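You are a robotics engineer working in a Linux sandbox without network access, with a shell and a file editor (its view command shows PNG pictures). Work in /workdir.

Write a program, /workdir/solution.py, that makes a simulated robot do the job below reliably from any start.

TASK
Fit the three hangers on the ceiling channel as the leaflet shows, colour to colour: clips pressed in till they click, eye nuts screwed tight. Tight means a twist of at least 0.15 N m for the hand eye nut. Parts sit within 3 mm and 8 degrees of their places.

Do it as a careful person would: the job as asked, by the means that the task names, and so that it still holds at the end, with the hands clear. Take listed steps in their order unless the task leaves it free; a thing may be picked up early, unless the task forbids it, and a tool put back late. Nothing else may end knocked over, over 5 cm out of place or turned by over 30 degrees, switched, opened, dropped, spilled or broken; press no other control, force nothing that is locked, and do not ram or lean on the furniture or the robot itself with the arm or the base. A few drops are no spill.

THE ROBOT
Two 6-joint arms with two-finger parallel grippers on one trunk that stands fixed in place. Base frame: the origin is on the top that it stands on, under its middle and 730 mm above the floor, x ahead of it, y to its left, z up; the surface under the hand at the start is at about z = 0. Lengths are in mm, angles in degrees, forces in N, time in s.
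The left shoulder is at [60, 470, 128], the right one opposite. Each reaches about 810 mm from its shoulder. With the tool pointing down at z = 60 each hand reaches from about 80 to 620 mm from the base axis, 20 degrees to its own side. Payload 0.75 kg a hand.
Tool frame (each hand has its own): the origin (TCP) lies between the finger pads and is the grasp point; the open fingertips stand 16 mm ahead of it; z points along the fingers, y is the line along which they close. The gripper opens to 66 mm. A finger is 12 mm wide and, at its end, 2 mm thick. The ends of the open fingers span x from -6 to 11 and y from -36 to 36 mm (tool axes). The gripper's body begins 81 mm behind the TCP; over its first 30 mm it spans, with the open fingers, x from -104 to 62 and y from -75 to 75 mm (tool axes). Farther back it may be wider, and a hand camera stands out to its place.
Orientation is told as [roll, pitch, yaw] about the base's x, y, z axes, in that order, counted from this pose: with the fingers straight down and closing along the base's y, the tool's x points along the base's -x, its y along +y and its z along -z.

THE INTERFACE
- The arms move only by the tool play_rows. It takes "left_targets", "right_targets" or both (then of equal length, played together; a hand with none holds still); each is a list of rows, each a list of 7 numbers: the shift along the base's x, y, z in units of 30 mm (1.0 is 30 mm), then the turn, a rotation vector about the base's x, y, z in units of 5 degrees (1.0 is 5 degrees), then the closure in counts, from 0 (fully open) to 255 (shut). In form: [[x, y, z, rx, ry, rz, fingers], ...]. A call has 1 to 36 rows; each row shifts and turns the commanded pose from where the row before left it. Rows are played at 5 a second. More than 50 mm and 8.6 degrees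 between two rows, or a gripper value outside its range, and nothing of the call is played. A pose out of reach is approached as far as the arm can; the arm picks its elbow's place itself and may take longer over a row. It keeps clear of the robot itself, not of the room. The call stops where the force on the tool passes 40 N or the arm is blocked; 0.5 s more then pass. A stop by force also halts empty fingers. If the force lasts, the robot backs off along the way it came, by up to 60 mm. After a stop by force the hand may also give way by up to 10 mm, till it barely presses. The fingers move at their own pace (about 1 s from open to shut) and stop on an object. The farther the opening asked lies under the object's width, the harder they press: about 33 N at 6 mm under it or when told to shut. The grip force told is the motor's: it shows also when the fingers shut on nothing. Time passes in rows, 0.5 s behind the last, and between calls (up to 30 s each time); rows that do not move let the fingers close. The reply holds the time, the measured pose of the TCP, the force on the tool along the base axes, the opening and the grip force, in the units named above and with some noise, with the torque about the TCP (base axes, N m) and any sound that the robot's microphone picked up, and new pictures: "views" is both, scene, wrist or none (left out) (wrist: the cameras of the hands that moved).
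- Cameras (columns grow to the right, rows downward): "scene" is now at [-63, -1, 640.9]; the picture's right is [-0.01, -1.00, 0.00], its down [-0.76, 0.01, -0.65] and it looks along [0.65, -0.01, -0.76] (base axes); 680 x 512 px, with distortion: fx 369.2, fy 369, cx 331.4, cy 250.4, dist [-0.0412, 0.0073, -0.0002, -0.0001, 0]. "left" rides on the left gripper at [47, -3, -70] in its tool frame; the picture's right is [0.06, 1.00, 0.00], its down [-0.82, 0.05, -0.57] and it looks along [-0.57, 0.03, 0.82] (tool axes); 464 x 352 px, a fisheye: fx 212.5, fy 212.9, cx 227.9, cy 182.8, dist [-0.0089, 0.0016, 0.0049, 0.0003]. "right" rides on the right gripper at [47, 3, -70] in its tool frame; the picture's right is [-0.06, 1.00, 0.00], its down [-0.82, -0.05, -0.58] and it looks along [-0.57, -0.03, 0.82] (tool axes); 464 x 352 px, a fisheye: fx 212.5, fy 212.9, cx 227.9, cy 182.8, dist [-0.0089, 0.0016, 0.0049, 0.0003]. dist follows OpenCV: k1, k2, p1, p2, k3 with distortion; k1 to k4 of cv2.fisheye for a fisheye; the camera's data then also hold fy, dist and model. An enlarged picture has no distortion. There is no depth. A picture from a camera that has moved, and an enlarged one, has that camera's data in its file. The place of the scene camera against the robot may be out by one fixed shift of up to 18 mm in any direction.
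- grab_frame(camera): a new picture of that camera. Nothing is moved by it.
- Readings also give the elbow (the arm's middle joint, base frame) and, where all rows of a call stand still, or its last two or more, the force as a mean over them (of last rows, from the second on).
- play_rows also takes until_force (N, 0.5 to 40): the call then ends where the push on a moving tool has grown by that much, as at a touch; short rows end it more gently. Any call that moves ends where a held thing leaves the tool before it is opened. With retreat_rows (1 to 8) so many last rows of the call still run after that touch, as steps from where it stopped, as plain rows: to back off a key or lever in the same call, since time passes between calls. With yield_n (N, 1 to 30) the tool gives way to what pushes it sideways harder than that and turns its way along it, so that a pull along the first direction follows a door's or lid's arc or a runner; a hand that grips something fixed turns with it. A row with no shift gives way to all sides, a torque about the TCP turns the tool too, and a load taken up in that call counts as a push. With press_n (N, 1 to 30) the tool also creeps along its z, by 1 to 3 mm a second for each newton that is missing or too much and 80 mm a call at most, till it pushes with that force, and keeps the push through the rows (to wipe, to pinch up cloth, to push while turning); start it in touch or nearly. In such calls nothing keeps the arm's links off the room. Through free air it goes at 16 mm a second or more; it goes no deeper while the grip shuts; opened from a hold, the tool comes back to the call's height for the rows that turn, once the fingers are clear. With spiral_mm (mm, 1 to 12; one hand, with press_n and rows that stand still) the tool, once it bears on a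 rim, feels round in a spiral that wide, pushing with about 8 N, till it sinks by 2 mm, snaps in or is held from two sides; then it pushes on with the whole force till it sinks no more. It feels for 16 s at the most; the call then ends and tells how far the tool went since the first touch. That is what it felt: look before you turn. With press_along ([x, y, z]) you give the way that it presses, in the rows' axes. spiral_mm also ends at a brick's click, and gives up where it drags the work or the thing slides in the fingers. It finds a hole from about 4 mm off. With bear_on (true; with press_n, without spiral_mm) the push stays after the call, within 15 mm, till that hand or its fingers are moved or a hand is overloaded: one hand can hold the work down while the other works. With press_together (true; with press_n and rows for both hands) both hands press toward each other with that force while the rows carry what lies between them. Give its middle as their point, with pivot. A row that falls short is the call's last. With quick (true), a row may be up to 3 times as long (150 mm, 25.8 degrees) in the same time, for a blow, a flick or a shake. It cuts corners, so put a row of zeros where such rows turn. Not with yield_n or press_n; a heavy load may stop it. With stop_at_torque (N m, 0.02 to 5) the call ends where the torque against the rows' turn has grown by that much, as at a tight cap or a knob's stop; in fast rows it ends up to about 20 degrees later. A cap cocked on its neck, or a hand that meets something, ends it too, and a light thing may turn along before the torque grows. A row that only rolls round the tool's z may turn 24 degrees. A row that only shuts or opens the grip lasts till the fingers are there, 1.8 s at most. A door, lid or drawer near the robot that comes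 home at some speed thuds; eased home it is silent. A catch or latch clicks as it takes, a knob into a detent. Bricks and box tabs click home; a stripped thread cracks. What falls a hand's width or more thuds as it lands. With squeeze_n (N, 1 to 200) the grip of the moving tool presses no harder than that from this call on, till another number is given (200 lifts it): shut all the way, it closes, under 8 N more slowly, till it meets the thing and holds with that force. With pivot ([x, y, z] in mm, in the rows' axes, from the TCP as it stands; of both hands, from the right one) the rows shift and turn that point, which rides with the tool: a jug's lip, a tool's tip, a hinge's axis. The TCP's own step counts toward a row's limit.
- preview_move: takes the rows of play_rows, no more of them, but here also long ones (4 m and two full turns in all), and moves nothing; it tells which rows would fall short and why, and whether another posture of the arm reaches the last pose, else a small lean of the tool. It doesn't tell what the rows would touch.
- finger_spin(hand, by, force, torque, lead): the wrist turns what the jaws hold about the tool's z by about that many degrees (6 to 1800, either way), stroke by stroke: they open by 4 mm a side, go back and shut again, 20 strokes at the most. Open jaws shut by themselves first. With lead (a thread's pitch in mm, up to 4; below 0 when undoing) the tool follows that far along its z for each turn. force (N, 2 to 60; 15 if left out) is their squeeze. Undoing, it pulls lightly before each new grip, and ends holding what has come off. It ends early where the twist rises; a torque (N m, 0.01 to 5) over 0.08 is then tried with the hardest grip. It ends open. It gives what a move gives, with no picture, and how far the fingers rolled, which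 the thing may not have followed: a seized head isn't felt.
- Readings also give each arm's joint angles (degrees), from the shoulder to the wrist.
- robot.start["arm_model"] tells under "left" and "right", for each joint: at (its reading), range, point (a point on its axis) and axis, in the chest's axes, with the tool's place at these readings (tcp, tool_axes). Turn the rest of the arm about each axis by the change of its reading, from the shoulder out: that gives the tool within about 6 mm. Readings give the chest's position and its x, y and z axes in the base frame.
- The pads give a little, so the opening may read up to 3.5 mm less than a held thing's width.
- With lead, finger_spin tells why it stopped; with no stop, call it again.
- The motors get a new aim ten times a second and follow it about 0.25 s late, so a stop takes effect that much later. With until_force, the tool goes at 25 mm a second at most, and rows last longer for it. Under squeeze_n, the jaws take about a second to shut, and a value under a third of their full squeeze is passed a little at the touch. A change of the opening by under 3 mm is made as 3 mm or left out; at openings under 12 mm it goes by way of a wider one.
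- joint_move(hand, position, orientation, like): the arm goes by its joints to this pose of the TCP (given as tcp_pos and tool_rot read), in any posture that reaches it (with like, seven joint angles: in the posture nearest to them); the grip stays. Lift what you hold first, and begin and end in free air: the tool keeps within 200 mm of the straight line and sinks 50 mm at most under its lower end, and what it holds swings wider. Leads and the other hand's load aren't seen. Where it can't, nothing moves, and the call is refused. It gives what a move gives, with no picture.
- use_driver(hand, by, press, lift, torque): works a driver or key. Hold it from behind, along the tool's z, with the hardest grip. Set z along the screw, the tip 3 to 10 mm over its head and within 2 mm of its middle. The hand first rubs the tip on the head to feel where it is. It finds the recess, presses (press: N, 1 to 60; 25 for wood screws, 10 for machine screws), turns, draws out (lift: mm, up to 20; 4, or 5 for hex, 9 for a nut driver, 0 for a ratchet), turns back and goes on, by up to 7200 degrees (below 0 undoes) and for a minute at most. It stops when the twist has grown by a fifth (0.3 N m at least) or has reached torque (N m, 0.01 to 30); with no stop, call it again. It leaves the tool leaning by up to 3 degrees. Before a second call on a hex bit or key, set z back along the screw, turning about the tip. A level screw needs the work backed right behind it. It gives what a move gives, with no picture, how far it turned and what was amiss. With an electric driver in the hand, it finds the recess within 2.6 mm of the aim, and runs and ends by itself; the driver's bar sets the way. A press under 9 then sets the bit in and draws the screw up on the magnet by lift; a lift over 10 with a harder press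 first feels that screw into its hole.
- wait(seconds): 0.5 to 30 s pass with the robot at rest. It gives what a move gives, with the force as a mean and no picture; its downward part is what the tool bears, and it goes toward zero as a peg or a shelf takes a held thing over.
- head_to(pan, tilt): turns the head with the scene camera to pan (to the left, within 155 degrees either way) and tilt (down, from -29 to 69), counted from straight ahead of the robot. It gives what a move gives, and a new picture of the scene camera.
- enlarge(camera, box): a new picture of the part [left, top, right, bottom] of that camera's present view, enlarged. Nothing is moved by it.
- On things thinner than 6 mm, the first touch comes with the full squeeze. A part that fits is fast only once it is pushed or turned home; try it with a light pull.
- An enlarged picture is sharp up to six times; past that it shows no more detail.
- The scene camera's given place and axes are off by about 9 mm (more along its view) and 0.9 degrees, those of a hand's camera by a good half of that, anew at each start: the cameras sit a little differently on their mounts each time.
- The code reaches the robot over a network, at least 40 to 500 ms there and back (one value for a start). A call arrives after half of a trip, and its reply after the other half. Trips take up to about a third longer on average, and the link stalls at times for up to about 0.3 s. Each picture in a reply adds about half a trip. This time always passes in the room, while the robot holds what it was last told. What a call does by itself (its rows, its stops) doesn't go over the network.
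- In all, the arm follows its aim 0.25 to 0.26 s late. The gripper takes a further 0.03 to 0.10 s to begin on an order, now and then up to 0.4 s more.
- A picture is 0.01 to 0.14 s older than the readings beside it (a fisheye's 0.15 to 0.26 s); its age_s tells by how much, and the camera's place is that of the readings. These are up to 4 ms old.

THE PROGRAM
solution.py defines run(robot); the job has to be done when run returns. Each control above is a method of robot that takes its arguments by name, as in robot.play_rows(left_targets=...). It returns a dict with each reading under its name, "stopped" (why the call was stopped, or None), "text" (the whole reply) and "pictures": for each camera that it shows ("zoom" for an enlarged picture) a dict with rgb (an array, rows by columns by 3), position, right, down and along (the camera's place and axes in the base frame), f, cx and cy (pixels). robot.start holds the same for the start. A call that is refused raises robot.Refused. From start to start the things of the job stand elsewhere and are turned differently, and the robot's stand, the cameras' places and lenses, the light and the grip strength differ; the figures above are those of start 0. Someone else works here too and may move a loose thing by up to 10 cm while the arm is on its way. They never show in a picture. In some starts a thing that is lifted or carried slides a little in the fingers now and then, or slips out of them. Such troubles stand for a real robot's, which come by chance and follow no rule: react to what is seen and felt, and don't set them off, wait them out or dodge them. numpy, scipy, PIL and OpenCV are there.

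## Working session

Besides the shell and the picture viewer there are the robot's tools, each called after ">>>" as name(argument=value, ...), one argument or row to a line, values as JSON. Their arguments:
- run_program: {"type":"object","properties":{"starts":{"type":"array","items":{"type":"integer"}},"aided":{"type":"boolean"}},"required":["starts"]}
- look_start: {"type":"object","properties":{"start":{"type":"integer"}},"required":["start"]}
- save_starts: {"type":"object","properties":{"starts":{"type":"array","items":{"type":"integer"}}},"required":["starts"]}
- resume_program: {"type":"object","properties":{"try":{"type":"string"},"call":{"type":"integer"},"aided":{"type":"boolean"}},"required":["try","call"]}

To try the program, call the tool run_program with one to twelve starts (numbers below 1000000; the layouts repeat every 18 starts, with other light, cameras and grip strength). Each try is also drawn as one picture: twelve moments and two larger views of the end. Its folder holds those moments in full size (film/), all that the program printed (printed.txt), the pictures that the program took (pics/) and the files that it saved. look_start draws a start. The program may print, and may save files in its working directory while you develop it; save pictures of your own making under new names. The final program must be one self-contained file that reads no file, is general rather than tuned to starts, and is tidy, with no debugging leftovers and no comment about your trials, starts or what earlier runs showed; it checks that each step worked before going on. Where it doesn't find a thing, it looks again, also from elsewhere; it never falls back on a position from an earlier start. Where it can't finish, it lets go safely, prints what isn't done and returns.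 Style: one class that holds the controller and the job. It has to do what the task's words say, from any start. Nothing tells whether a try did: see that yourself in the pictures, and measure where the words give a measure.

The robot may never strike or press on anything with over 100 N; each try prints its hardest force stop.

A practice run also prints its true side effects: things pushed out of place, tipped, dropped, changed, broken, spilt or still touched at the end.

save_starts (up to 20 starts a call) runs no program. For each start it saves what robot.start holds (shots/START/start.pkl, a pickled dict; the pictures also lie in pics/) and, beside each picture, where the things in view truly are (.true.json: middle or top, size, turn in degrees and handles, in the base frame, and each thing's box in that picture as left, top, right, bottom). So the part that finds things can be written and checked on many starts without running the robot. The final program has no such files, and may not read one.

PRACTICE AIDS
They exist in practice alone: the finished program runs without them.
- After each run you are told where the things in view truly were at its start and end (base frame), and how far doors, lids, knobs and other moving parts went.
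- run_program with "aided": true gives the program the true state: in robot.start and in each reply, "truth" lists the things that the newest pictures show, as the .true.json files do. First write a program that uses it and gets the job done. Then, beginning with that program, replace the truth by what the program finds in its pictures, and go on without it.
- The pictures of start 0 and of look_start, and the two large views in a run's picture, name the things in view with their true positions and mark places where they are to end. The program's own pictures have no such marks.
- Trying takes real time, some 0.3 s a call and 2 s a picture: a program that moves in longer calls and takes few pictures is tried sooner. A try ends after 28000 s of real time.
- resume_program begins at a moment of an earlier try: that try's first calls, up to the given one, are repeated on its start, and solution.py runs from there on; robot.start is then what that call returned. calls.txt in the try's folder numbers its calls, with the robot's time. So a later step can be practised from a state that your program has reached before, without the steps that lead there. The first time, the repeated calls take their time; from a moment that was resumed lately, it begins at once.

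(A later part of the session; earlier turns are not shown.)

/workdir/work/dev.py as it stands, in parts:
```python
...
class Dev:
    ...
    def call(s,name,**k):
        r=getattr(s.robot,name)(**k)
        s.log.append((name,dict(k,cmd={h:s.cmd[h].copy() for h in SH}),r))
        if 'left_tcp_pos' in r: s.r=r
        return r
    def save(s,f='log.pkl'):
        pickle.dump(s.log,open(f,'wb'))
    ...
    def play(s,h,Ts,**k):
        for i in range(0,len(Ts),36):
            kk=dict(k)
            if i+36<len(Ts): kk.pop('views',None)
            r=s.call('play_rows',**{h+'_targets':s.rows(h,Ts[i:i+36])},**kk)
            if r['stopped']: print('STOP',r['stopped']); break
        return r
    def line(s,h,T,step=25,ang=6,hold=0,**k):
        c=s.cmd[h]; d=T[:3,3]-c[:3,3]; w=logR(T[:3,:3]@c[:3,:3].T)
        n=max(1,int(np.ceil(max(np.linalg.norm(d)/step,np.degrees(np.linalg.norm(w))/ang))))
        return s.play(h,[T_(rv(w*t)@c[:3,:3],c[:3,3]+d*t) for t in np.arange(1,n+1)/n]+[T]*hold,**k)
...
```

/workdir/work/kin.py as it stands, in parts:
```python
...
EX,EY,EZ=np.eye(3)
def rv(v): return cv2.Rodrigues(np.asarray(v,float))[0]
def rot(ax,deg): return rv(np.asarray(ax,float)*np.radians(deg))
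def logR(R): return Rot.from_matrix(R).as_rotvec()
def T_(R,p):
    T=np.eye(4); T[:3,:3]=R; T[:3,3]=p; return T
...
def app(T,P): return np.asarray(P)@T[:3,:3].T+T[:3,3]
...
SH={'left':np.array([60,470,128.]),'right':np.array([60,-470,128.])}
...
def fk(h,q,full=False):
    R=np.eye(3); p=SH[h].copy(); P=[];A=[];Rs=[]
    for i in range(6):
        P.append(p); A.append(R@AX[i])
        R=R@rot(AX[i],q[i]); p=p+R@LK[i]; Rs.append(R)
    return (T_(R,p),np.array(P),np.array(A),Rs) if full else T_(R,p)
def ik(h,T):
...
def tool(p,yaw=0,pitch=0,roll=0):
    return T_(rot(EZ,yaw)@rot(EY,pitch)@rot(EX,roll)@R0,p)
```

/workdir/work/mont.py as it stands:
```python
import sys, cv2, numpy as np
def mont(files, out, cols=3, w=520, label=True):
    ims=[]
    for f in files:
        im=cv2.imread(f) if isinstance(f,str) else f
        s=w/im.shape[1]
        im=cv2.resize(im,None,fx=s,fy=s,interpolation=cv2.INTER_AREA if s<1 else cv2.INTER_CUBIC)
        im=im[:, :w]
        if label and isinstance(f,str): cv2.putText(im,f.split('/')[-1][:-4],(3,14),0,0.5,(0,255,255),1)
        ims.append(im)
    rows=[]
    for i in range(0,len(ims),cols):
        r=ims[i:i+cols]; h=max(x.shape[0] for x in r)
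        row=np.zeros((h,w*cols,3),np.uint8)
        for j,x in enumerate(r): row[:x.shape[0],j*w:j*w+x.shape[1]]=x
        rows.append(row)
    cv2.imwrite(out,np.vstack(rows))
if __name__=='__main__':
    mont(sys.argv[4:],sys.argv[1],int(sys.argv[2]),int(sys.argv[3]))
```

View /workdir/work/a.png

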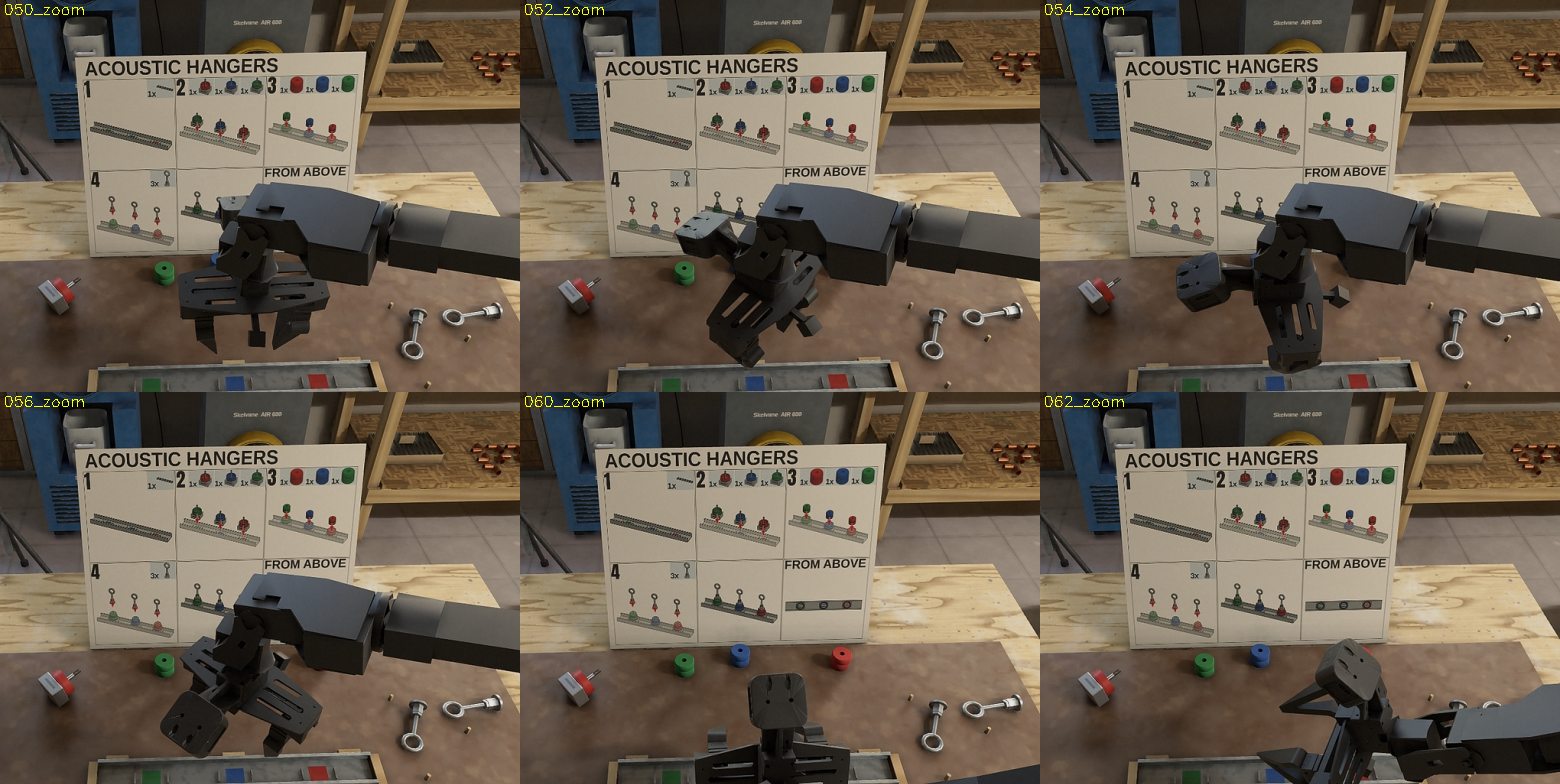

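View /workdir/work/b.png

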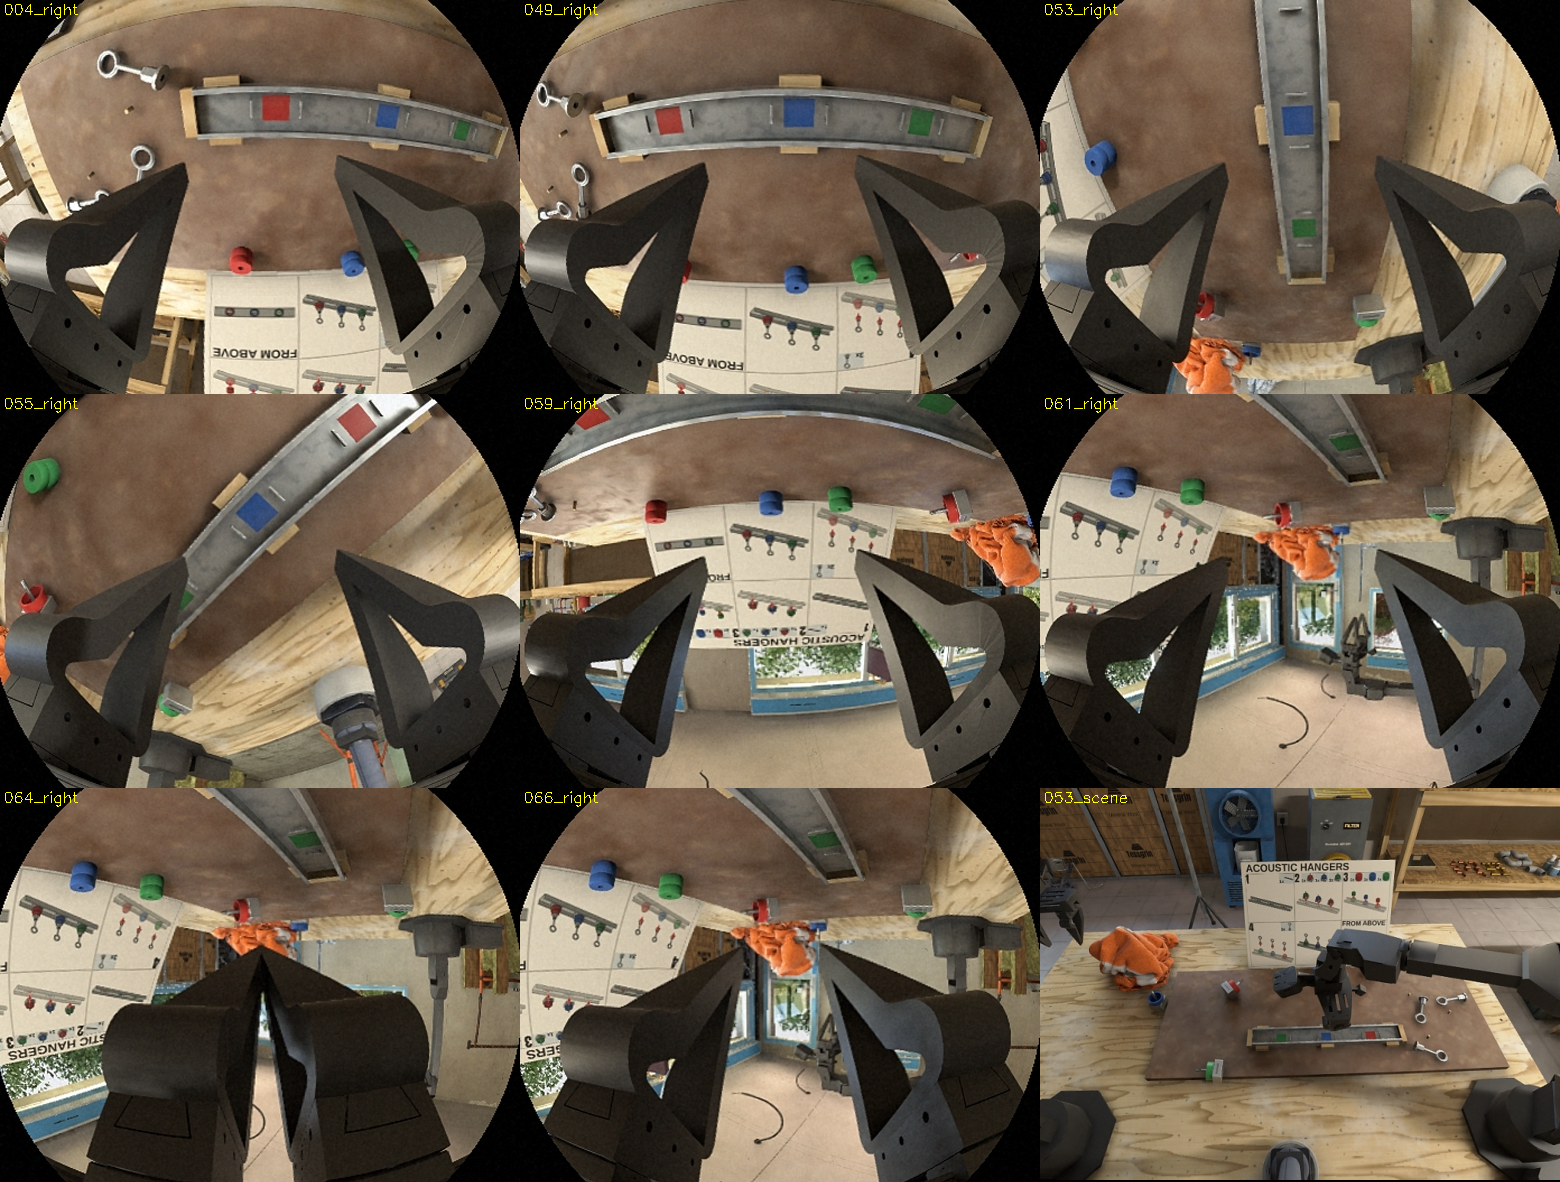

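```bash
cd /workdir; cat >> work/dev.py <<'EOF'
    def joint(s,h,T,hold=0,step=40,ang=7.5,**k):
        a=ik(h,s.cmd[h]); b=ik(h,T)
        n=1
        while True:
            Ts=[fk(h,a+(b-a)*t) for t in np.arange(0,n+1)/n]
            if max(max(np.linalg.norm(x[:3,3]-y[:3,3])/step,np.degrees(np.linalg.norm(logR(x[:3,:3]@y[:3,:3].T)))/ang) for x,y in zip(Ts,Ts[1:]))<=1: break
            n+=1
        return s.play(h,Ts[1:]+[Ts[-1]]*hold,**k)
    def up(s,h,z=250):
        T=s.cmd[h].copy(); T[2,3]=max(z,T[2,3]); s.line(h,T)
    def park(s,h):
        s.up(h); s.joint(h,tool([270,540 if h=='left' else -540,280]))
    def tiles(s):
        for y in (130,280):
            for x in (30,230,430):
                s.call('enlarge',camera='scene',box=[x,y,x+226,y+170])
EOF
cat > solution.py <<'EOF'
import sys, os, time
sys.path.insert(0,'/workdir/work')
from dev import *
np.set_printoptions(precision=1,suppress=True,linewidth=200)
def run(robot):
    d=Dev(robot); t0=time.time()
    for h in SH: d.park(h)
    d.call('head_to',pan=-12,tilt=55)
    d.tiles()
    rng=np.random.default_rng(1)
    for h in ('right','left'):
        n=0
        while n<36:
            p=[rng.uniform(200,420),rng.uniform(-450,50) if h=='right' else rng.uniform(-50,300),rng.uniform(110,170)]
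            T=tool(p,rng.uniform(-180,180),rng.uniform(-35,45) if n%2 else 0)
            q=ik(h,T)
            if q is None or q[2]<35 or abs(q[3])>100 or not 25<q[4]<115 or abs(q[5])>165: continue
            a=ik(h,d.cmd[h])
            pts=np.array([[x,y,z] for x in(-104,62) for y in (-75,75) for z in(-81,-160)]+[[0,0,16]])
            P=np.array([app(fk(h,a+(q-a)*t),pts) for t in np.linspace(0,1,15)]).reshape(-1,3)
            if P[:,2].min()<85 or P[:,0].max()>540 or (P[(P[:,1]>330)&(P[:,0]>430),2]<170).any(): continue
            r=d.joint(h,T,hold=2,views='wrist'); n+=1
        if h=='right':
            d.up(h,200); d.joint(h,tool([278,-93,200])); d.line(h,tool([278,-93,90]),hold=2,views='wrist')
            for ax in (EX,EY,EZ):
                for s in (1,1,1,-1,-1,-1,-1,-1,-1,1,1,1):
                    d.line(h,T_(np.eye(3),ax*2.5*s)@d.cmd[h],hold=1,views='wrist')
            for s in (1,1,1,-1,-1,-1,-1,-1,-1,1,1,1):
                T=d.cmd[h].copy(); T[:3,:3]=rot(EZ,s*1.5)@T[:3,:3]; d.line(h,T,hold=1,views='wrist')
        d.park(h)
    print('real',time.time()-t0)
    d.save()
EOF
```

```text
(no output)
```

>>> run_program(
  starts=[0,13,11],
)

```text
start 0: the program crashed; ended at 400 s after 142 calls; force stops 0; side effects: none; picture: runs/005_start0/film.png
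truly, at the start (base frame, mm): rubber damper middle [464.0, -3.0, 28.0], turned -147.0 degrees; rubber damper middle [481.0, -89.0, 28.0], turned 97.0 degrees; rubber damper middle [469.0, -243.0, 28.0], turned 107.0 degrees; hanger clip middle [192.0, 176.0, 36.0], turned 179.0 degrees; hand eye nut middle [226.0, -336.0, 22.0], turned -23.0 degrees; hanger clip middle [402.0, 357.0, 29.0], turned -5.0 degrees; hand eye nut middle [376.0, -440.0, 22.0], turned -175.0 degrees; hanger clip middle [431.0, 144.0, 36.0], turned 39.0 degrees; hand eye nut middle [343.0, -349.0, 22.0], turned -113.0 degrees; orange work t-shirt middle [542.0, 449.0, 44.0], its own corners (two of the hem, then the upper outer ends) [[550.0, 355.0, 4.0], [523.0, 459.0, 2.0], [671.0, 368.0, 12.0], [483.0, 380.0, 1.0]], the middle of its top edge [574.0, 559.0, 4.0], 12% lying open; ceiling channel middle [278.0, -93.0, 24.0], turned -90.0 degrees; hanger kit board middle [348.0, -93.0, 14.0], turned -90.0 degrees
truly, at the end (base frame, mm): rubber damper middle [464.0, -3.0, 28.0], turned -147.0 degrees; rubber damper middle [481.0, -89.0, 28.0], turned 97.0 degrees; rubber damper middle [469.0, -243.0, 28.0], turned 107.0 degrees; hanger clip middle [192.0, 176.0, 36.0], turned 179.0 degrees; hand eye nut middle [226.0, -336.0, 22.0], turned -23.0 degrees; hanger clip middle [402.0, 357.0, 29.0], turned -5.0 degrees; hand eye nut middle [376.0, -440.0, 22.0], turned -175.0 degrees; hanger clip middle [431.0, 144.0, 36.0], turned 39.0 degrees; hand eye nut middle [343.0, -349.0, 22.0], turned -113.0 degrees; ceiling channel middle [278.0, -93.0, 24.0], turned -90.0 degrees; hanger kit board middle [348.0, -93.0, 14.0], turned -90.0 degrees; hanger leaflet middle [620.0, -93.0, 133.0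], turned -90.0 degrees
Traceback (most recent call last):
  File "solution.py", line 30, in run
    d.park(h)
    ~~~~~~^^^
  File "/workdir/work/dev.py", line 45, in park
    s.up(h); s.joint(h,tool([270,540 if h=='left' else -540,280]))
             ~~~~~~~^^^^^^^^^^^^^^^^^^^^^^^^^^^^^^^^^^^^^^^^^^^^^^
  File "/workdir/work/dev.py", line 38, in joint
    Ts=[fk(h,a+(b-a)*t) for t in np.arange(0,n+1)/n]
                ~^~
TypeError: unsupported operand type(s) for -: 'float' and 'NoneType'

start 13: the program crashed; ended at 435 s after 142 calls; force stops 0; side effects: none; picture: runs/005_start13/film.png
truly, at the start (base frame, mm): rubber damper middle [491.0, -23.0, 28.0], turned 21.0 degrees; rubber damper middle [357.0, -120.0, 28.0], turned 62.0 degrees; rubber damper middle [419.0, 56.0, 28.0], turned 65.0 degrees; hanger clip middle [207.0, 70.0, 36.0], turned 20.0 degrees; hand eye nut middle [184.0, -147.0, 18.0], turned -28.0 degrees; hanger clip middle [358.0, 320.0, 36.0], turned 90.0 degrees; hand eye nut middle [338.0, -509.0, 18.0], turned 177.0 degrees; hanger clip middle [382.0, 190.0, 36.0], turned -173.0 degrees; hand eye nut middle [448.0, -422.0, 22.0], turned -135.0 degrees; orange work t-shirt middle [542.0, 449.0, 44.0], its own corners (two of the hem, then the upper outer ends) [[550.0, 355.0, 4.0], [523.0, 459.0, 2.0], [671.0, 368.0, 12.0], [483.0, 380.0, 1.0]], the middle of its top edge [574.0, 559.0, 4.0], 12% lying open; ceiling channel middle [278.0, -93.0, 24.0], turned -90.0 degrees; hanger kit board middle [348.0, -93.0, 14.0], turned -90.0 degrees; hanger leaflet middle [620.0, -93.0, 133.0], turned -90.0 degrees
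truly, at the end (base frame, mm): rubber damper middle [491.0, -23.0, 28.0], turned 21.0 degrees; rubber damper middle [357.0, -120.0, 28.0], turned 62.0 degrees; rubber damper middle [419.0, 56.0, 28.0], turned 65.0 degrees; hanger clip middle [207.0, 70.0, 36.0], turned 20.0 degrees; hand eye nut middle [184.0, -147.0, 18.0], turned -28.0 degrees; hanger clip middle [358.0, 320.0, 36.0], turned 90.0 degrees; hand eye nut middle [338.0, -509.0, 18.0], turned 177.0 degrees; hanger clip middle [382.0, 190.0, 36.0], turned -173.0 degrees; hand eye nut middle [448.0, -422.0, 22.0], turned -135.0 degrees; ceiling channel middle [278.0, -93.0, 24.0], turned -90.0 degrees; hanger kit board middle [348.0, -93.0, 14.0], turned -90.0 degrees; hanger leaflet middle [620.0, -93.0, 133.0], turned -90.0 degrees
Traceback (most recent call last):
  File "solution.py", line 30, in run
    d.park(h)
    ~~~~~~^^^
  File "/workdir/work/dev.py", line 45, in park
    s.up(h); s.joint(h,tool([270,540 if h=='left' else -540,280]))
             ~~~~~~~^^^^^^^^^^^^^^^^^^^^^^^^^^^^^^^^^^^^^^^^^^^^^^
  File "/workdir/work/dev.py", line 38, in joint
    Ts=[fk(h,a+(b-a)*t) for t in np.arange(0,n+1)/n]
                ~^~
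TypeError: unsupported operand type(s) for -: 'float' and 'NoneType'

start 11: the program crashed; ended at 384 s after 142 calls; force stops 0; side effects: none; picture: runs/005_start11/film.png
truly, at the start (base frame, mm): rubber damper middle [344.0, -226.0, 28.0], turned 42.0 degrees; rubber damper middle [410.0, 163.0, 28.0], turned -53.0 degrees; rubber damper middle [447.0, 66.0, 28.0], turned -19.0 degrees; hanger clip middle [219.0, 133.0, 36.0], turned -30.0 degrees; hand eye nut middle [288.0, -328.0, 22.0], turned 1.0 degrees; hanger clip middle [430.0, 310.0, 36.0], turned 47.0 degrees; hand eye nut middle [423.0, -418.0, 22.0], turned 172.0 degrees; hanger clip middle [495.0, 210.0, 36.0], turned 20.0 degrees; hand eye nut middle [334.0, -318.0, 22.0], turned -83.0 degrees; orange work t-shirt middle [542.0, 499.0, 44.0], its own corners (two of the hem, then the upper outer ends) [[550.0, 405.0, 4.0], [523.0, 509.0, 2.0], [671.0, 418.0, 12.0], [483.0, 430.0, 1.0]], the middle of its top edge [574.0, 609.0, 4.0], 12% lying open; ceiling channel middle [278.0, -43.0, 24.0], turned -90.0 degrees; hanger kit board middle [348.0, -43.0, 14.0], turned -90.0 degrees
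truly, at the end (base frame, mm): rubber damper middle [344.0, -226.0, 28.0], turned 42.0 degrees; rubber damper middle [410.0, 163.0, 28.0], turned -53.0 degrees; rubber damper middle [447.0, 66.0, 28.0], turned -19.0 degrees; hanger clip middle [219.0, 133.0, 36.0], turned -30.0 degrees; hand eye nut middle [288.0, -328.0, 22.0], turned 1.0 degrees; hanger clip middle [430.0, 310.0, 36.0], turned 47.0 degrees; hand eye nut middle [423.0, -418.0, 22.0], turned 172.0 degrees; hanger clip middle [495.0, 210.0, 36.0], turned 20.0 degrees; hand eye nut middle [334.0, -318.0, 22.0], turned -83.0 degrees; ceiling channel middle [278.0, -43.0, 24.0], turned -90.0 degrees; hanger kit board middle [348.0, -43.0, 14.0], turned -90.0 degrees; hanger leaflet middle [628.0, -54.0, 133.0], turned -90.0 degrees
Traceback (most recent call last):
  File "solution.py", line 30, in run
    d.park(h)
    ~~~~~~^^^
  File "/workdir/work/dev.py", line 45, in park
    s.up(h); s.joint(h,tool([270,540 if h=='left' else -540,280]))
             ~~~~~~~^^^^^^^^^^^^^^^^^^^^^^^^^^^^^^^^^^^^^^^^^^^^^^
  File "/workdir/work/dev.py", line 38, in joint
    Ts=[fk(h,a+(b-a)*t) for t in np.arange(0,n+1)/n]
                ~^~
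TypeError: unsupported operand type(s) for -: 'float' and 'NoneType'
```

```bash
ls /workdir/runs
```

```text
002_start3
003_start0
004_start0
005_start0
005_start11
005_start13
```

```bash
cd /workdir; ls runs/005_start0/pics | grep png | head -20 | tr '\n' ' '; python3 - <<'EOF'
import sys; sys.path.insert(0,'work')
from mont import mont
import glob
f=[]
for s in (13,11):
    f+=sorted(glob.glob(f'runs/005_start{s}/pics/*zoom.png'))
mont(f,'work/a.png',3,520)
EOF
```

```text
000_left.png 000_right.png 000_scene.png 005_scene.png 006_zoom.png 007_zoom.png 008_zoom.png 009_zoom.png 010_zoom.png 011_zoom.png 012_right.png 014_right.png 016_right.png 017_right.png 019_right.png 020_right.png 022_right.png 024_right.png 025_right.png 027_right.png 
```

View /workdir/work/a.png

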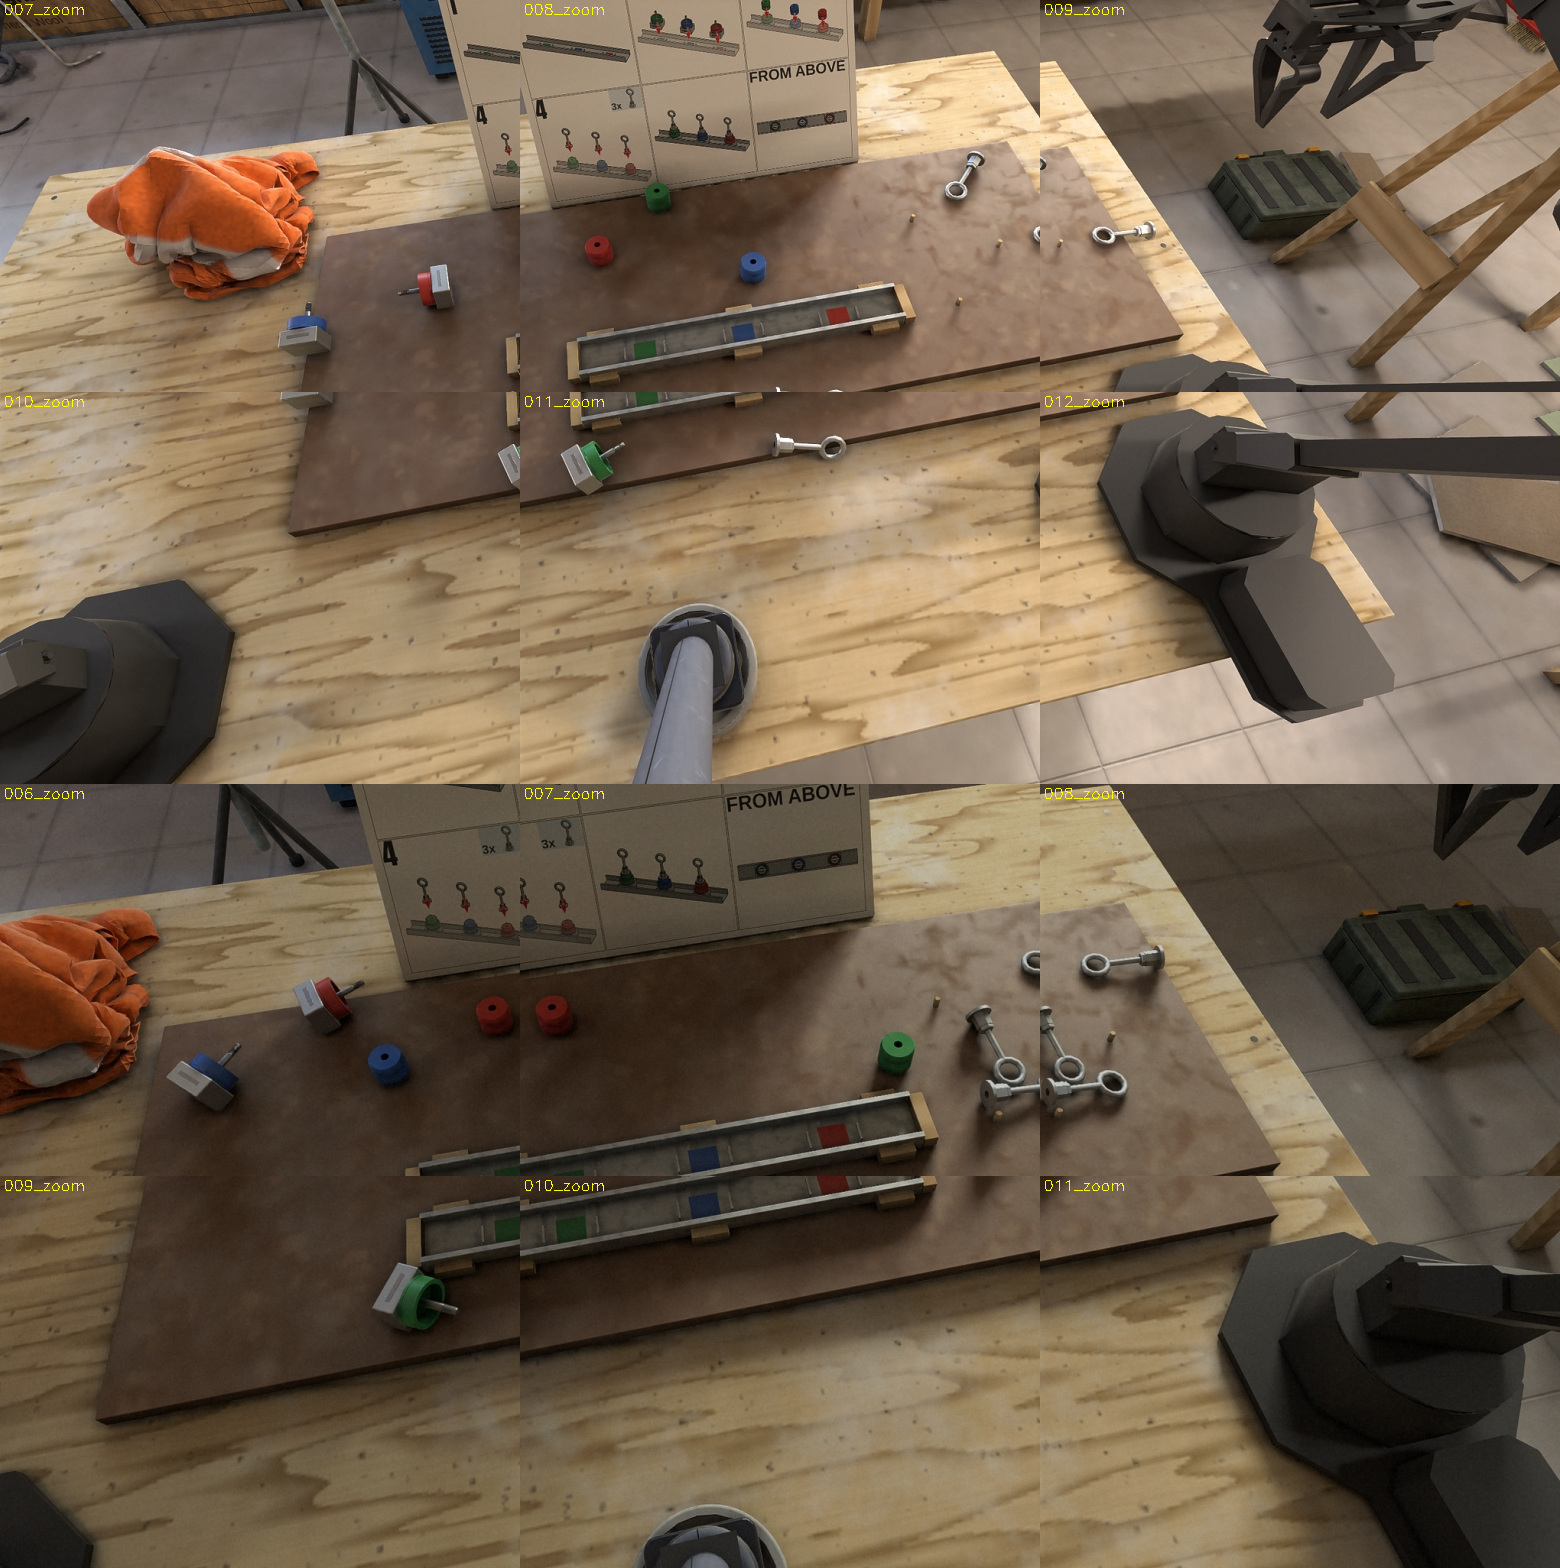

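```bash
cd /workdir; cat > work/vis.py <<'EOF'
import json, numpy as np, cv2
from kin import *
class View:
    def __init__(s,pic,T=None):
        s.rgb=pic['rgb']; s.f=pic['f']; s.fy=pic.get('fy',pic['f']); s.cx=pic['cx']; s.cy=pic['cy']
        s.model=pic.get('model'); s.dist=np.array(pic.get('dist',[0,0,0,0]))
        u,_,vt=np.linalg.svd(np.array([pic['right'],pic['down'],pic['along']]).T)
        s.told=T_(u@vt,pic['position']); s.T=s.told.copy() if T is None else T
        s.h,s.w=s.rgb.shape[:2]; s._soft=None
    def local(s,C):
        x,y,z=C[...,0],C[...,1],C[...,2]; k=s.dist
        if s.model=='fisheye':
            r=np.hypot(x,y)+1e-9; t=np.arctan2(r,z); t2=t*t
            g=t*(1+t2*(k[0]+t2*(k[1]+t2*(k[2]+t2*k[3]))))/r; a,b=x*g,y*g
        else:
            z=np.maximum(z,1e-3); a,b=x/z,y/z
            if s.model:
                r2=a*a+b*b; g=1+r2*(k[0]+r2*k[1])
                a,b=a*g+2*k[2]*a*b+k[3]*(r2+2*a*a),b*g+k[2]*(r2+2*b*b)+2*k[3]*a*b
        return np.stack([s.f*a+s.cx,s.fy*b+s.cy],-1)
    def project(s,P): return s.local((np.asarray(P,float)-s.T[:3,3])@s.T[:3,:3])
    def rays(s,uv):
        uv=np.asarray(uv,float); a=(uv[...,0]-s.cx)/s.f; b=(uv[...,1]-s.cy)/s.fy; k=s.dist
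        r=np.hypot(a,b)+1e-9; t=r.copy()
        if s.model=='fisheye':
            for _ in range(6): t2=t*t; t=r/(1+t2*(k[0]+t2*(k[1]+t2*(k[2]+t2*k[3]))))
            C=np.stack([a/r*np.sin(t),b/r*np.sin(t),np.cos(t)],-1)
        else:
            if s.model:
                for _ in range(6): t2=t*t; t=r/(1+t2*(k[0]+t2*k[1]))
            C=np.stack([a/r*t,b/r*t,np.ones_like(a)],-1); C/=np.linalg.norm(C,axis=-1,keepdims=True)
        return C@s.T[:3,:3].T
    def on_plane(s,uv,z):
        d=s.rays(uv); return s.T[:3,3]+d*((z-s.T[2,3])/d[...,2])[...,None]
def load(path):
    j=json.load(open(path[:-4]+'.json')); j['rgb']=cv2.imread(path)[...,::-1].copy(); return View(j)
def sample(im,uv):
    uv=np.asarray(uv,np.float32)
    return cv2.remap(im,uv[...,0],uv[...,1],cv2.INTER_LINEAR,borderMode=cv2.BORDER_CONSTANT)
def ortho(views,x0,x1,y0,y1,z,res=1.0):
    X,Y=np.meshgrid(np.arange(x1,x0,-res),np.arange(y1,y0,-res),indexing='ij')
    P=np.stack([X,Y,np.full_like(X,z)],-1); out=np.zeros(X.shape+(3,),np.uint8); best=np.zeros(X.shape)
    for v in views:
        uv=v.project(P); m=np.minimum(np.minimum(uv[...,0],v.w-1-uv[...,0]),np.minimum(uv[...,1],v.h-1-uv[...,1]))
        k=m>best; out[k]=sample(v.rgb,uv)[k]; best=np.maximum(best,m)
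    return out
EOF
cat > work/cal0.py <<'EOF'
import sys,glob; sys.path.insert(0,'/workdir/work')
from vis import *
from scipy.optimize import least_squares
np.set_printoptions(precision=2,suppress=True,linewidth=200)
def edge_pts(views,A,B,rng,n=60):
    out=[]
    P=A+(B-A)*np.linspace(.03,.97,n)[:,None]; t=(B-A)/np.linalg.norm(B-A)
    for v in views:
        uv=v.project(P); d=v.project(P+t)-uv; d/=np.linalg.norm(d,axis=1)[:,None]; nn=np.c_[-d[:,1],d[:,0]]
        ok=(uv>rng+3).all(1)&(uv[:,0]<v.w-rng-4)&(uv[:,1]<v.h-rng-4)
        if not ok.any(): continue
        im=cv2.GaussianBlur(v.rgb.astype(np.float32),(0,0),0.8)
        s=np.arange(-rng,rng+.01,.5)
        pr=sum(sample(im,uv[ok,None]+nn[ok,None]*s[None,:,None]+k*d[ok,None]) for k in (-3,-1.5,0,1.5,3))
        g=np.linalg.norm(pr[:,2:]-pr[:,:-2],axis=-1); i=np.clip(g.argmax(1),1,g.shape[1]-2); r=np.arange(len(i))
        a,b,c=g[r,i-1],g[r,i],g[r,i+1]; o=s[i+1]+.5*np.clip(.5*(a-c)/(a-2*b+c-1e-9),-1,1)
        out.append((v,P[ok],uv[ok]+nn[ok]*o[:,None],nn[ok]))
    return out
def calib(views,cy,verbose=True):
    x0,x1,y0,y1=185,510,cy-420,cy+420
    E=[((x1,y0,15),(x1,cy-200,15)),((x1,cy+200,15),(x1,y1,15)),((x0,y0,15),(x1,y0,15)),((x0,y1,15),(x1,y1,15)),((x0,y0,0),(x0,y1,0))]
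    T0=views[0].T.copy(); p=np.zeros(6)
    for rng in (45,25,10,4,3):
        M=[m for a,b in E for m in edge_pts(views,np.array(a,float),np.array(b,float),rng)]
        def res(p):
            T=T_(rv(p[:3]/1000)@T0[:3,:3],T0[:3,3]+p[3:])
            for v in views: v.T=T
            return np.concatenate([((v.project(P)-uv)*n).sum(1) for v,P,uv,n in M])
        p=least_squares(res,p,loss='cauchy',f_scale=rng/8).x; r=res(p)
    if verbose: print(np.degrees(p[:3]/1000),p[3:],np.median(abs(r)),len(r))
    return views[0].T
if __name__=='__main__':
  for s,cy in ((0,-93),(13,-93),(11,-43)):
    V=[load(f) for f in sorted(glob.glob(f'runs/005_start{s}/pics/*zoom.png'))]
    T=calib(V,cy); np.save(f'work/sc{s}.npy',T)
    o=ortho(V,170,530,cy-440,cy+440,15,.6)
    cv2.imwrite(f'work/o{s}.png',o[...,::-1])
EOF
python3 work/cal0.py
```

```text
[ 0.29 -0.14 -1.02] [ 2.51 -6.95 -4.46] 0.08618250879516065 340
[ 0.15 -2.01  0.4 ] [-31.11 -13.89  -6.37] 0.2245737803569372 379
[-0.11 -2.31  0.31] [-13.17   3.91 -16.75] 0.26526231621215296 335
```

View /workdir/work/o13.png

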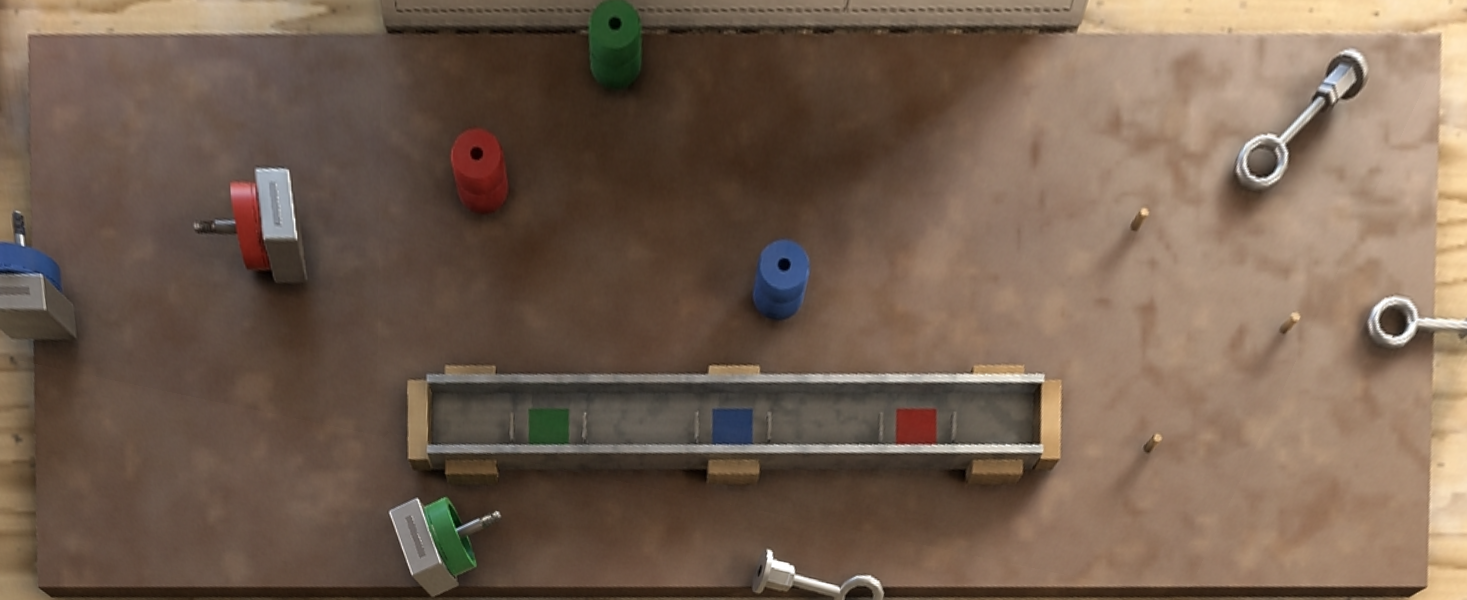

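```bash
cd /workdir; cat > work/loc0.py <<'EOF'
import sys,glob,time,pickle; sys.path.insert(0,'/workdir/work')
from vis import *
from cal0 import *
def bandpass(rgb,valid,s1,s2):
    g=np.log(rgb.astype(np.float32).mean(-1)+6); w=valid.astype(np.float32)
    b=lambda s:cv2.GaussianBlur(g*w,(0,0),s)/(cv2.GaussianBlur(w,(0,0),s)+1e-4)
    return ((b(s1)-b(s2))*w).astype(np.float32)
class Map:
    def __init__(s,V,cy,res=1.0):
        s.res=res
        X,Y=np.meshgrid(np.arange(20,720,res),np.arange(cy-560,cy+660,res),indexing='ij')
        d=np.maximum(abs(X-347.5)-162.5,abs(Y-cy)-420)
        s.P=np.stack([X,Y,np.where(d<0,15.,0)],-1)
        s.rgb=np.zeros(X.shape+(3,),np.uint8); best=np.zeros(X.shape)
        for v in V:
            uv=v.project(s.P); m=np.minimum(np.minimum(uv[...,0],v.w-1-uv[...,0]),np.minimum(uv[...,1],v.h-1-uv[...,1]))
            k=m>best; s.rgb[k]=sample(v.rgb,uv)[k]; best=np.maximum(best,m)
        s.valid=(best>2)&((d<-3)|(d>18))&~((abs(X-283)<42)&(abs(Y-cy)<200))&~((X>505)&(abs(Y-cy)<260))
        s.tex=bandpass(s.rgb,s.valid,1.2,6)
    def locate(s,v,dbg=None):
        for it,(step,half,rng) in enumerate(((2,14,20),(1,16,8),(1,16,3))):
            P=s.P[::step,::step]; uv=v.project(P)
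            dd=P-v.T[:3,3]; dist=np.linalg.norm(dd,axis=-1)
            ok=(uv[...,0]>1)&(uv[...,0]<v.w-2)&(uv[...,1]>1)&(uv[...,1]<v.h-2)&(np.hypot(uv[...,0]-v.cx,uv[...,1]-v.cy)<228)&(-dd[...,2]/dist>.45)
            im=sample(v.rgb,uv); ok&=im.max(-1)>0
            ok&=sample(s.fmask,uv)>128
            mv=s.valid[::step,::step]
            a=bandpass(im,ok&mv,1.2/step*(1.5 if step>1 else 1),6/step); b=s.tex[::step,::step] if step==1 else cv2.GaussianBlur(s.tex,(0,0),1.3)[::step,::step]
            full=cv2.erode((ok&mv).astype(np.uint8),np.ones((2*half+1,)*2,np.uint8),borderValue=0)
            W=[];U=[];S=[]
            for i in range(half+rng,P.shape[0]-half-rng,half):
                for j in range(half+rng,P.shape[1]-half-rng,half):
                    if not full[i,j]: continue
                    c=cv2.matchTemplate(b[i-half-rng:i+half+rng+1,j-half-rng:j+half+rng+1],a[i-half:i+half+1,j-half:j+half+1],cv2.TM_CCOEFF_NORMED)
                    p,q=np.unravel_index(c.argmax(),c.shape)
                    if c[p,q]<.5 or not(0<p<2*rng and 0<q<2*rng): continue
                    sub=lambda a,b,c:.5*(a-c)/(a-2*b+c-1e-9)
                    W.append(P[i,j]+np.array([p-rng+sub(*c[p-1:p+2,q]),q-rng+sub(*c[p,q-1:q+2]),0])*step); U.append(uv[i,j]); S.append(c[p,q])
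            if len(W)<8: return None
            W=np.array(W);U=np.array(U); T0=v.T.copy()
            def res(p):
                v.T=T_(rv(p[:3]/200)@T0[:3,:3],T0[:3,3]+p[3:]); return np.r_[(v.project(W)-U).ravel(),p/30]
            p=np.zeros(6)
            for sc in ((10,4,2) if it==0 else (2,.7) if it==1 else (.4,)):
                o=least_squares(res,p,loss='cauchy',f_scale=sc); p=o.x
            r=np.linalg.norm(res(p)[:-6].reshape(-1,2),axis=1)
        C=np.linalg.inv(o.jac.T@o.jac)*np.median(r)**2
        if dbg: cv2.imwrite(dbg,np.hstack([128+a*1500,128+b*1500]).clip(0,255).astype(np.uint8))
        return len(r),(r<1).sum(),np.median(r),np.median(S),np.sqrt(np.diag(C))
def mount(h):
    sg=1 if h=='right' else -1
    r=np.array([-0.06*sg,1,0]);a=np.array([-.57,-.03*sg,.82]);d=np.array([-.82,-.05*sg,-.58])
    u,_,vt=np.linalg.svd(np.array([r,d,a]).T); return T_(u@vt,[47,3*sg,-70])
if __name__=='__main__':
  s,cy=int(sys.argv[1]),int(sys.argv[2])
  V=[load(f) for f in sorted(glob.glob(f'runs/005_start{s}/pics/*zoom.png'))]
  for v in V: v.T=np.load(f'work/sc{s}.npy')
  m=Map(V,cy); out=[]
  for h in ('right','left'):
    F=sorted(glob.glob(f'runs/005_start{s}/pics/*_{h}.png'))[1:]
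    vs=[load(f) for f in F]
    mx=np.percentile([v.rgb.mean(-1) for v in vs[:36]],80,axis=0)
    m.fmask=cv2.erode(((mx>np.percentile(mx[:100,150:300],50)*.7)*255).astype(np.uint8),np.ones((5,5)))
    for f,v in zip(F,vs):
        t=time.time(); r=m.locate(v,'work/dbg.png' if f==F[36-1] else None)
        if r is None: print(f[-13:],None); continue
        E=inv(v.told)@v.T
        if len(out)<14 or r[1]<r[0]*.6: print(f[-13:],r[:2],np.array(r[2:4]),r[4],v.T[:3,3]-v.told[:3,3],np.degrees(logR(v.T[:3,:3]@v.told[:3,:3].T)),round(time.time()-t,1))
        out.append((h,f,v.told,v.T,r))
  pickle.dump(out,open(f'work/loc{s}.pkl','wb'))
EOF
python3 work/loc0.py 0 -93
```

```text
012_right.png (158, np.int64(145)) [0.29 0.84] [0.16 0.1  0.06 0.12 0.16 0.15] [-0.26  5.88  6.92] [-0.11 -1.16  2.  ] 0.4
014_right.png (281, np.int64(249)) [0.37 0.85] [0.11 0.12 0.06 0.18 0.18 0.12] [-5.1  -0.37  3.42] [-1.33 -2.22  2.5 ] 0.5
016_right.png (190, np.int64(184)) [0.31 0.81] [0.11 0.12 0.06 0.19 0.13 0.1 ] [-7.41  3.19  4.43] [-0.77 -1.96  2.54] 0.5
017_right.png (245, np.int64(222)) [0.26 0.8 ] [0.07 0.07 0.04 0.1  0.09 0.08] [-2.6   6.39  5.45] [-1.65 -0.77  2.64] 0.5
019_right.png (269, np.int64(234)) [0.45 0.87] [0.15 0.2  0.09 0.31 0.2  0.14] [-4.66  2.61  4.91] [-1.71 -1.47  2.56] 0.5
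020_right.png (236, np.int64(209)) [0.36 0.82] [0.12 0.18 0.1  0.19 0.24 0.22] [-4.34 -3.65  4.62] [-1.58 -2.47  2.3 ] 0.5
022_right.png (237, np.int64(213)) [0.34 0.83] [0.11 0.11 0.06 0.14 0.15 0.13] [1.08 4.61 7.1 ] [-0.06 -1.2   2.19] 0.5
024_right.png (233, np.int64(203)) [0.27 0.88] [0.06 0.12 0.03 0.15 0.1  0.07] [-3.47  7.46  8.1 ] [-0.59 -1.07  2.81] 0.5
025_right.png (144, np.int64(106)) [0.52 0.77] [0.24 0.25 0.11 0.25 0.28 0.29] [2.5  3.37 6.6 ] [-0.39 -1.35  2.51] 0.4
027_right.png (107, np.int64(90)) [0.37 0.84] [0.28 0.2  0.12 0.22 0.23 0.31] [ 1.75 -0.72  3.62] [-0.09 -1.86  2.25] 0.4
028_right.png (252, np.int64(241)) [0.28 0.85] [0.08 0.1  0.04 0.16 0.12 0.08] [0.33 3.43 6.58] [ 0.58 -1.46  2.13] 0.5
029_right.png (294, np.int64(239)) [0.44 0.85] [0.12 0.11 0.05 0.14 0.15 0.07] [ 2.57 -0.21  5.9 ] [-0.36 -1.41  2.84] 0.5
031_right.png (170, np.int64(135)) [0.36 0.79] [0.17 0.18 0.08 0.18 0.21 0.15] [ 0.51 -2.43  6.06] [-1.08 -1.6   2.72] 0.5
032_right.png (244, np.int64(218)) [0.3  0.84] [0.12 0.09 0.04 0.13 0.13 0.09] [0.4  3.33 4.47] [ 0.26 -1.26  2.32] 0.5
/165_left.png None
```

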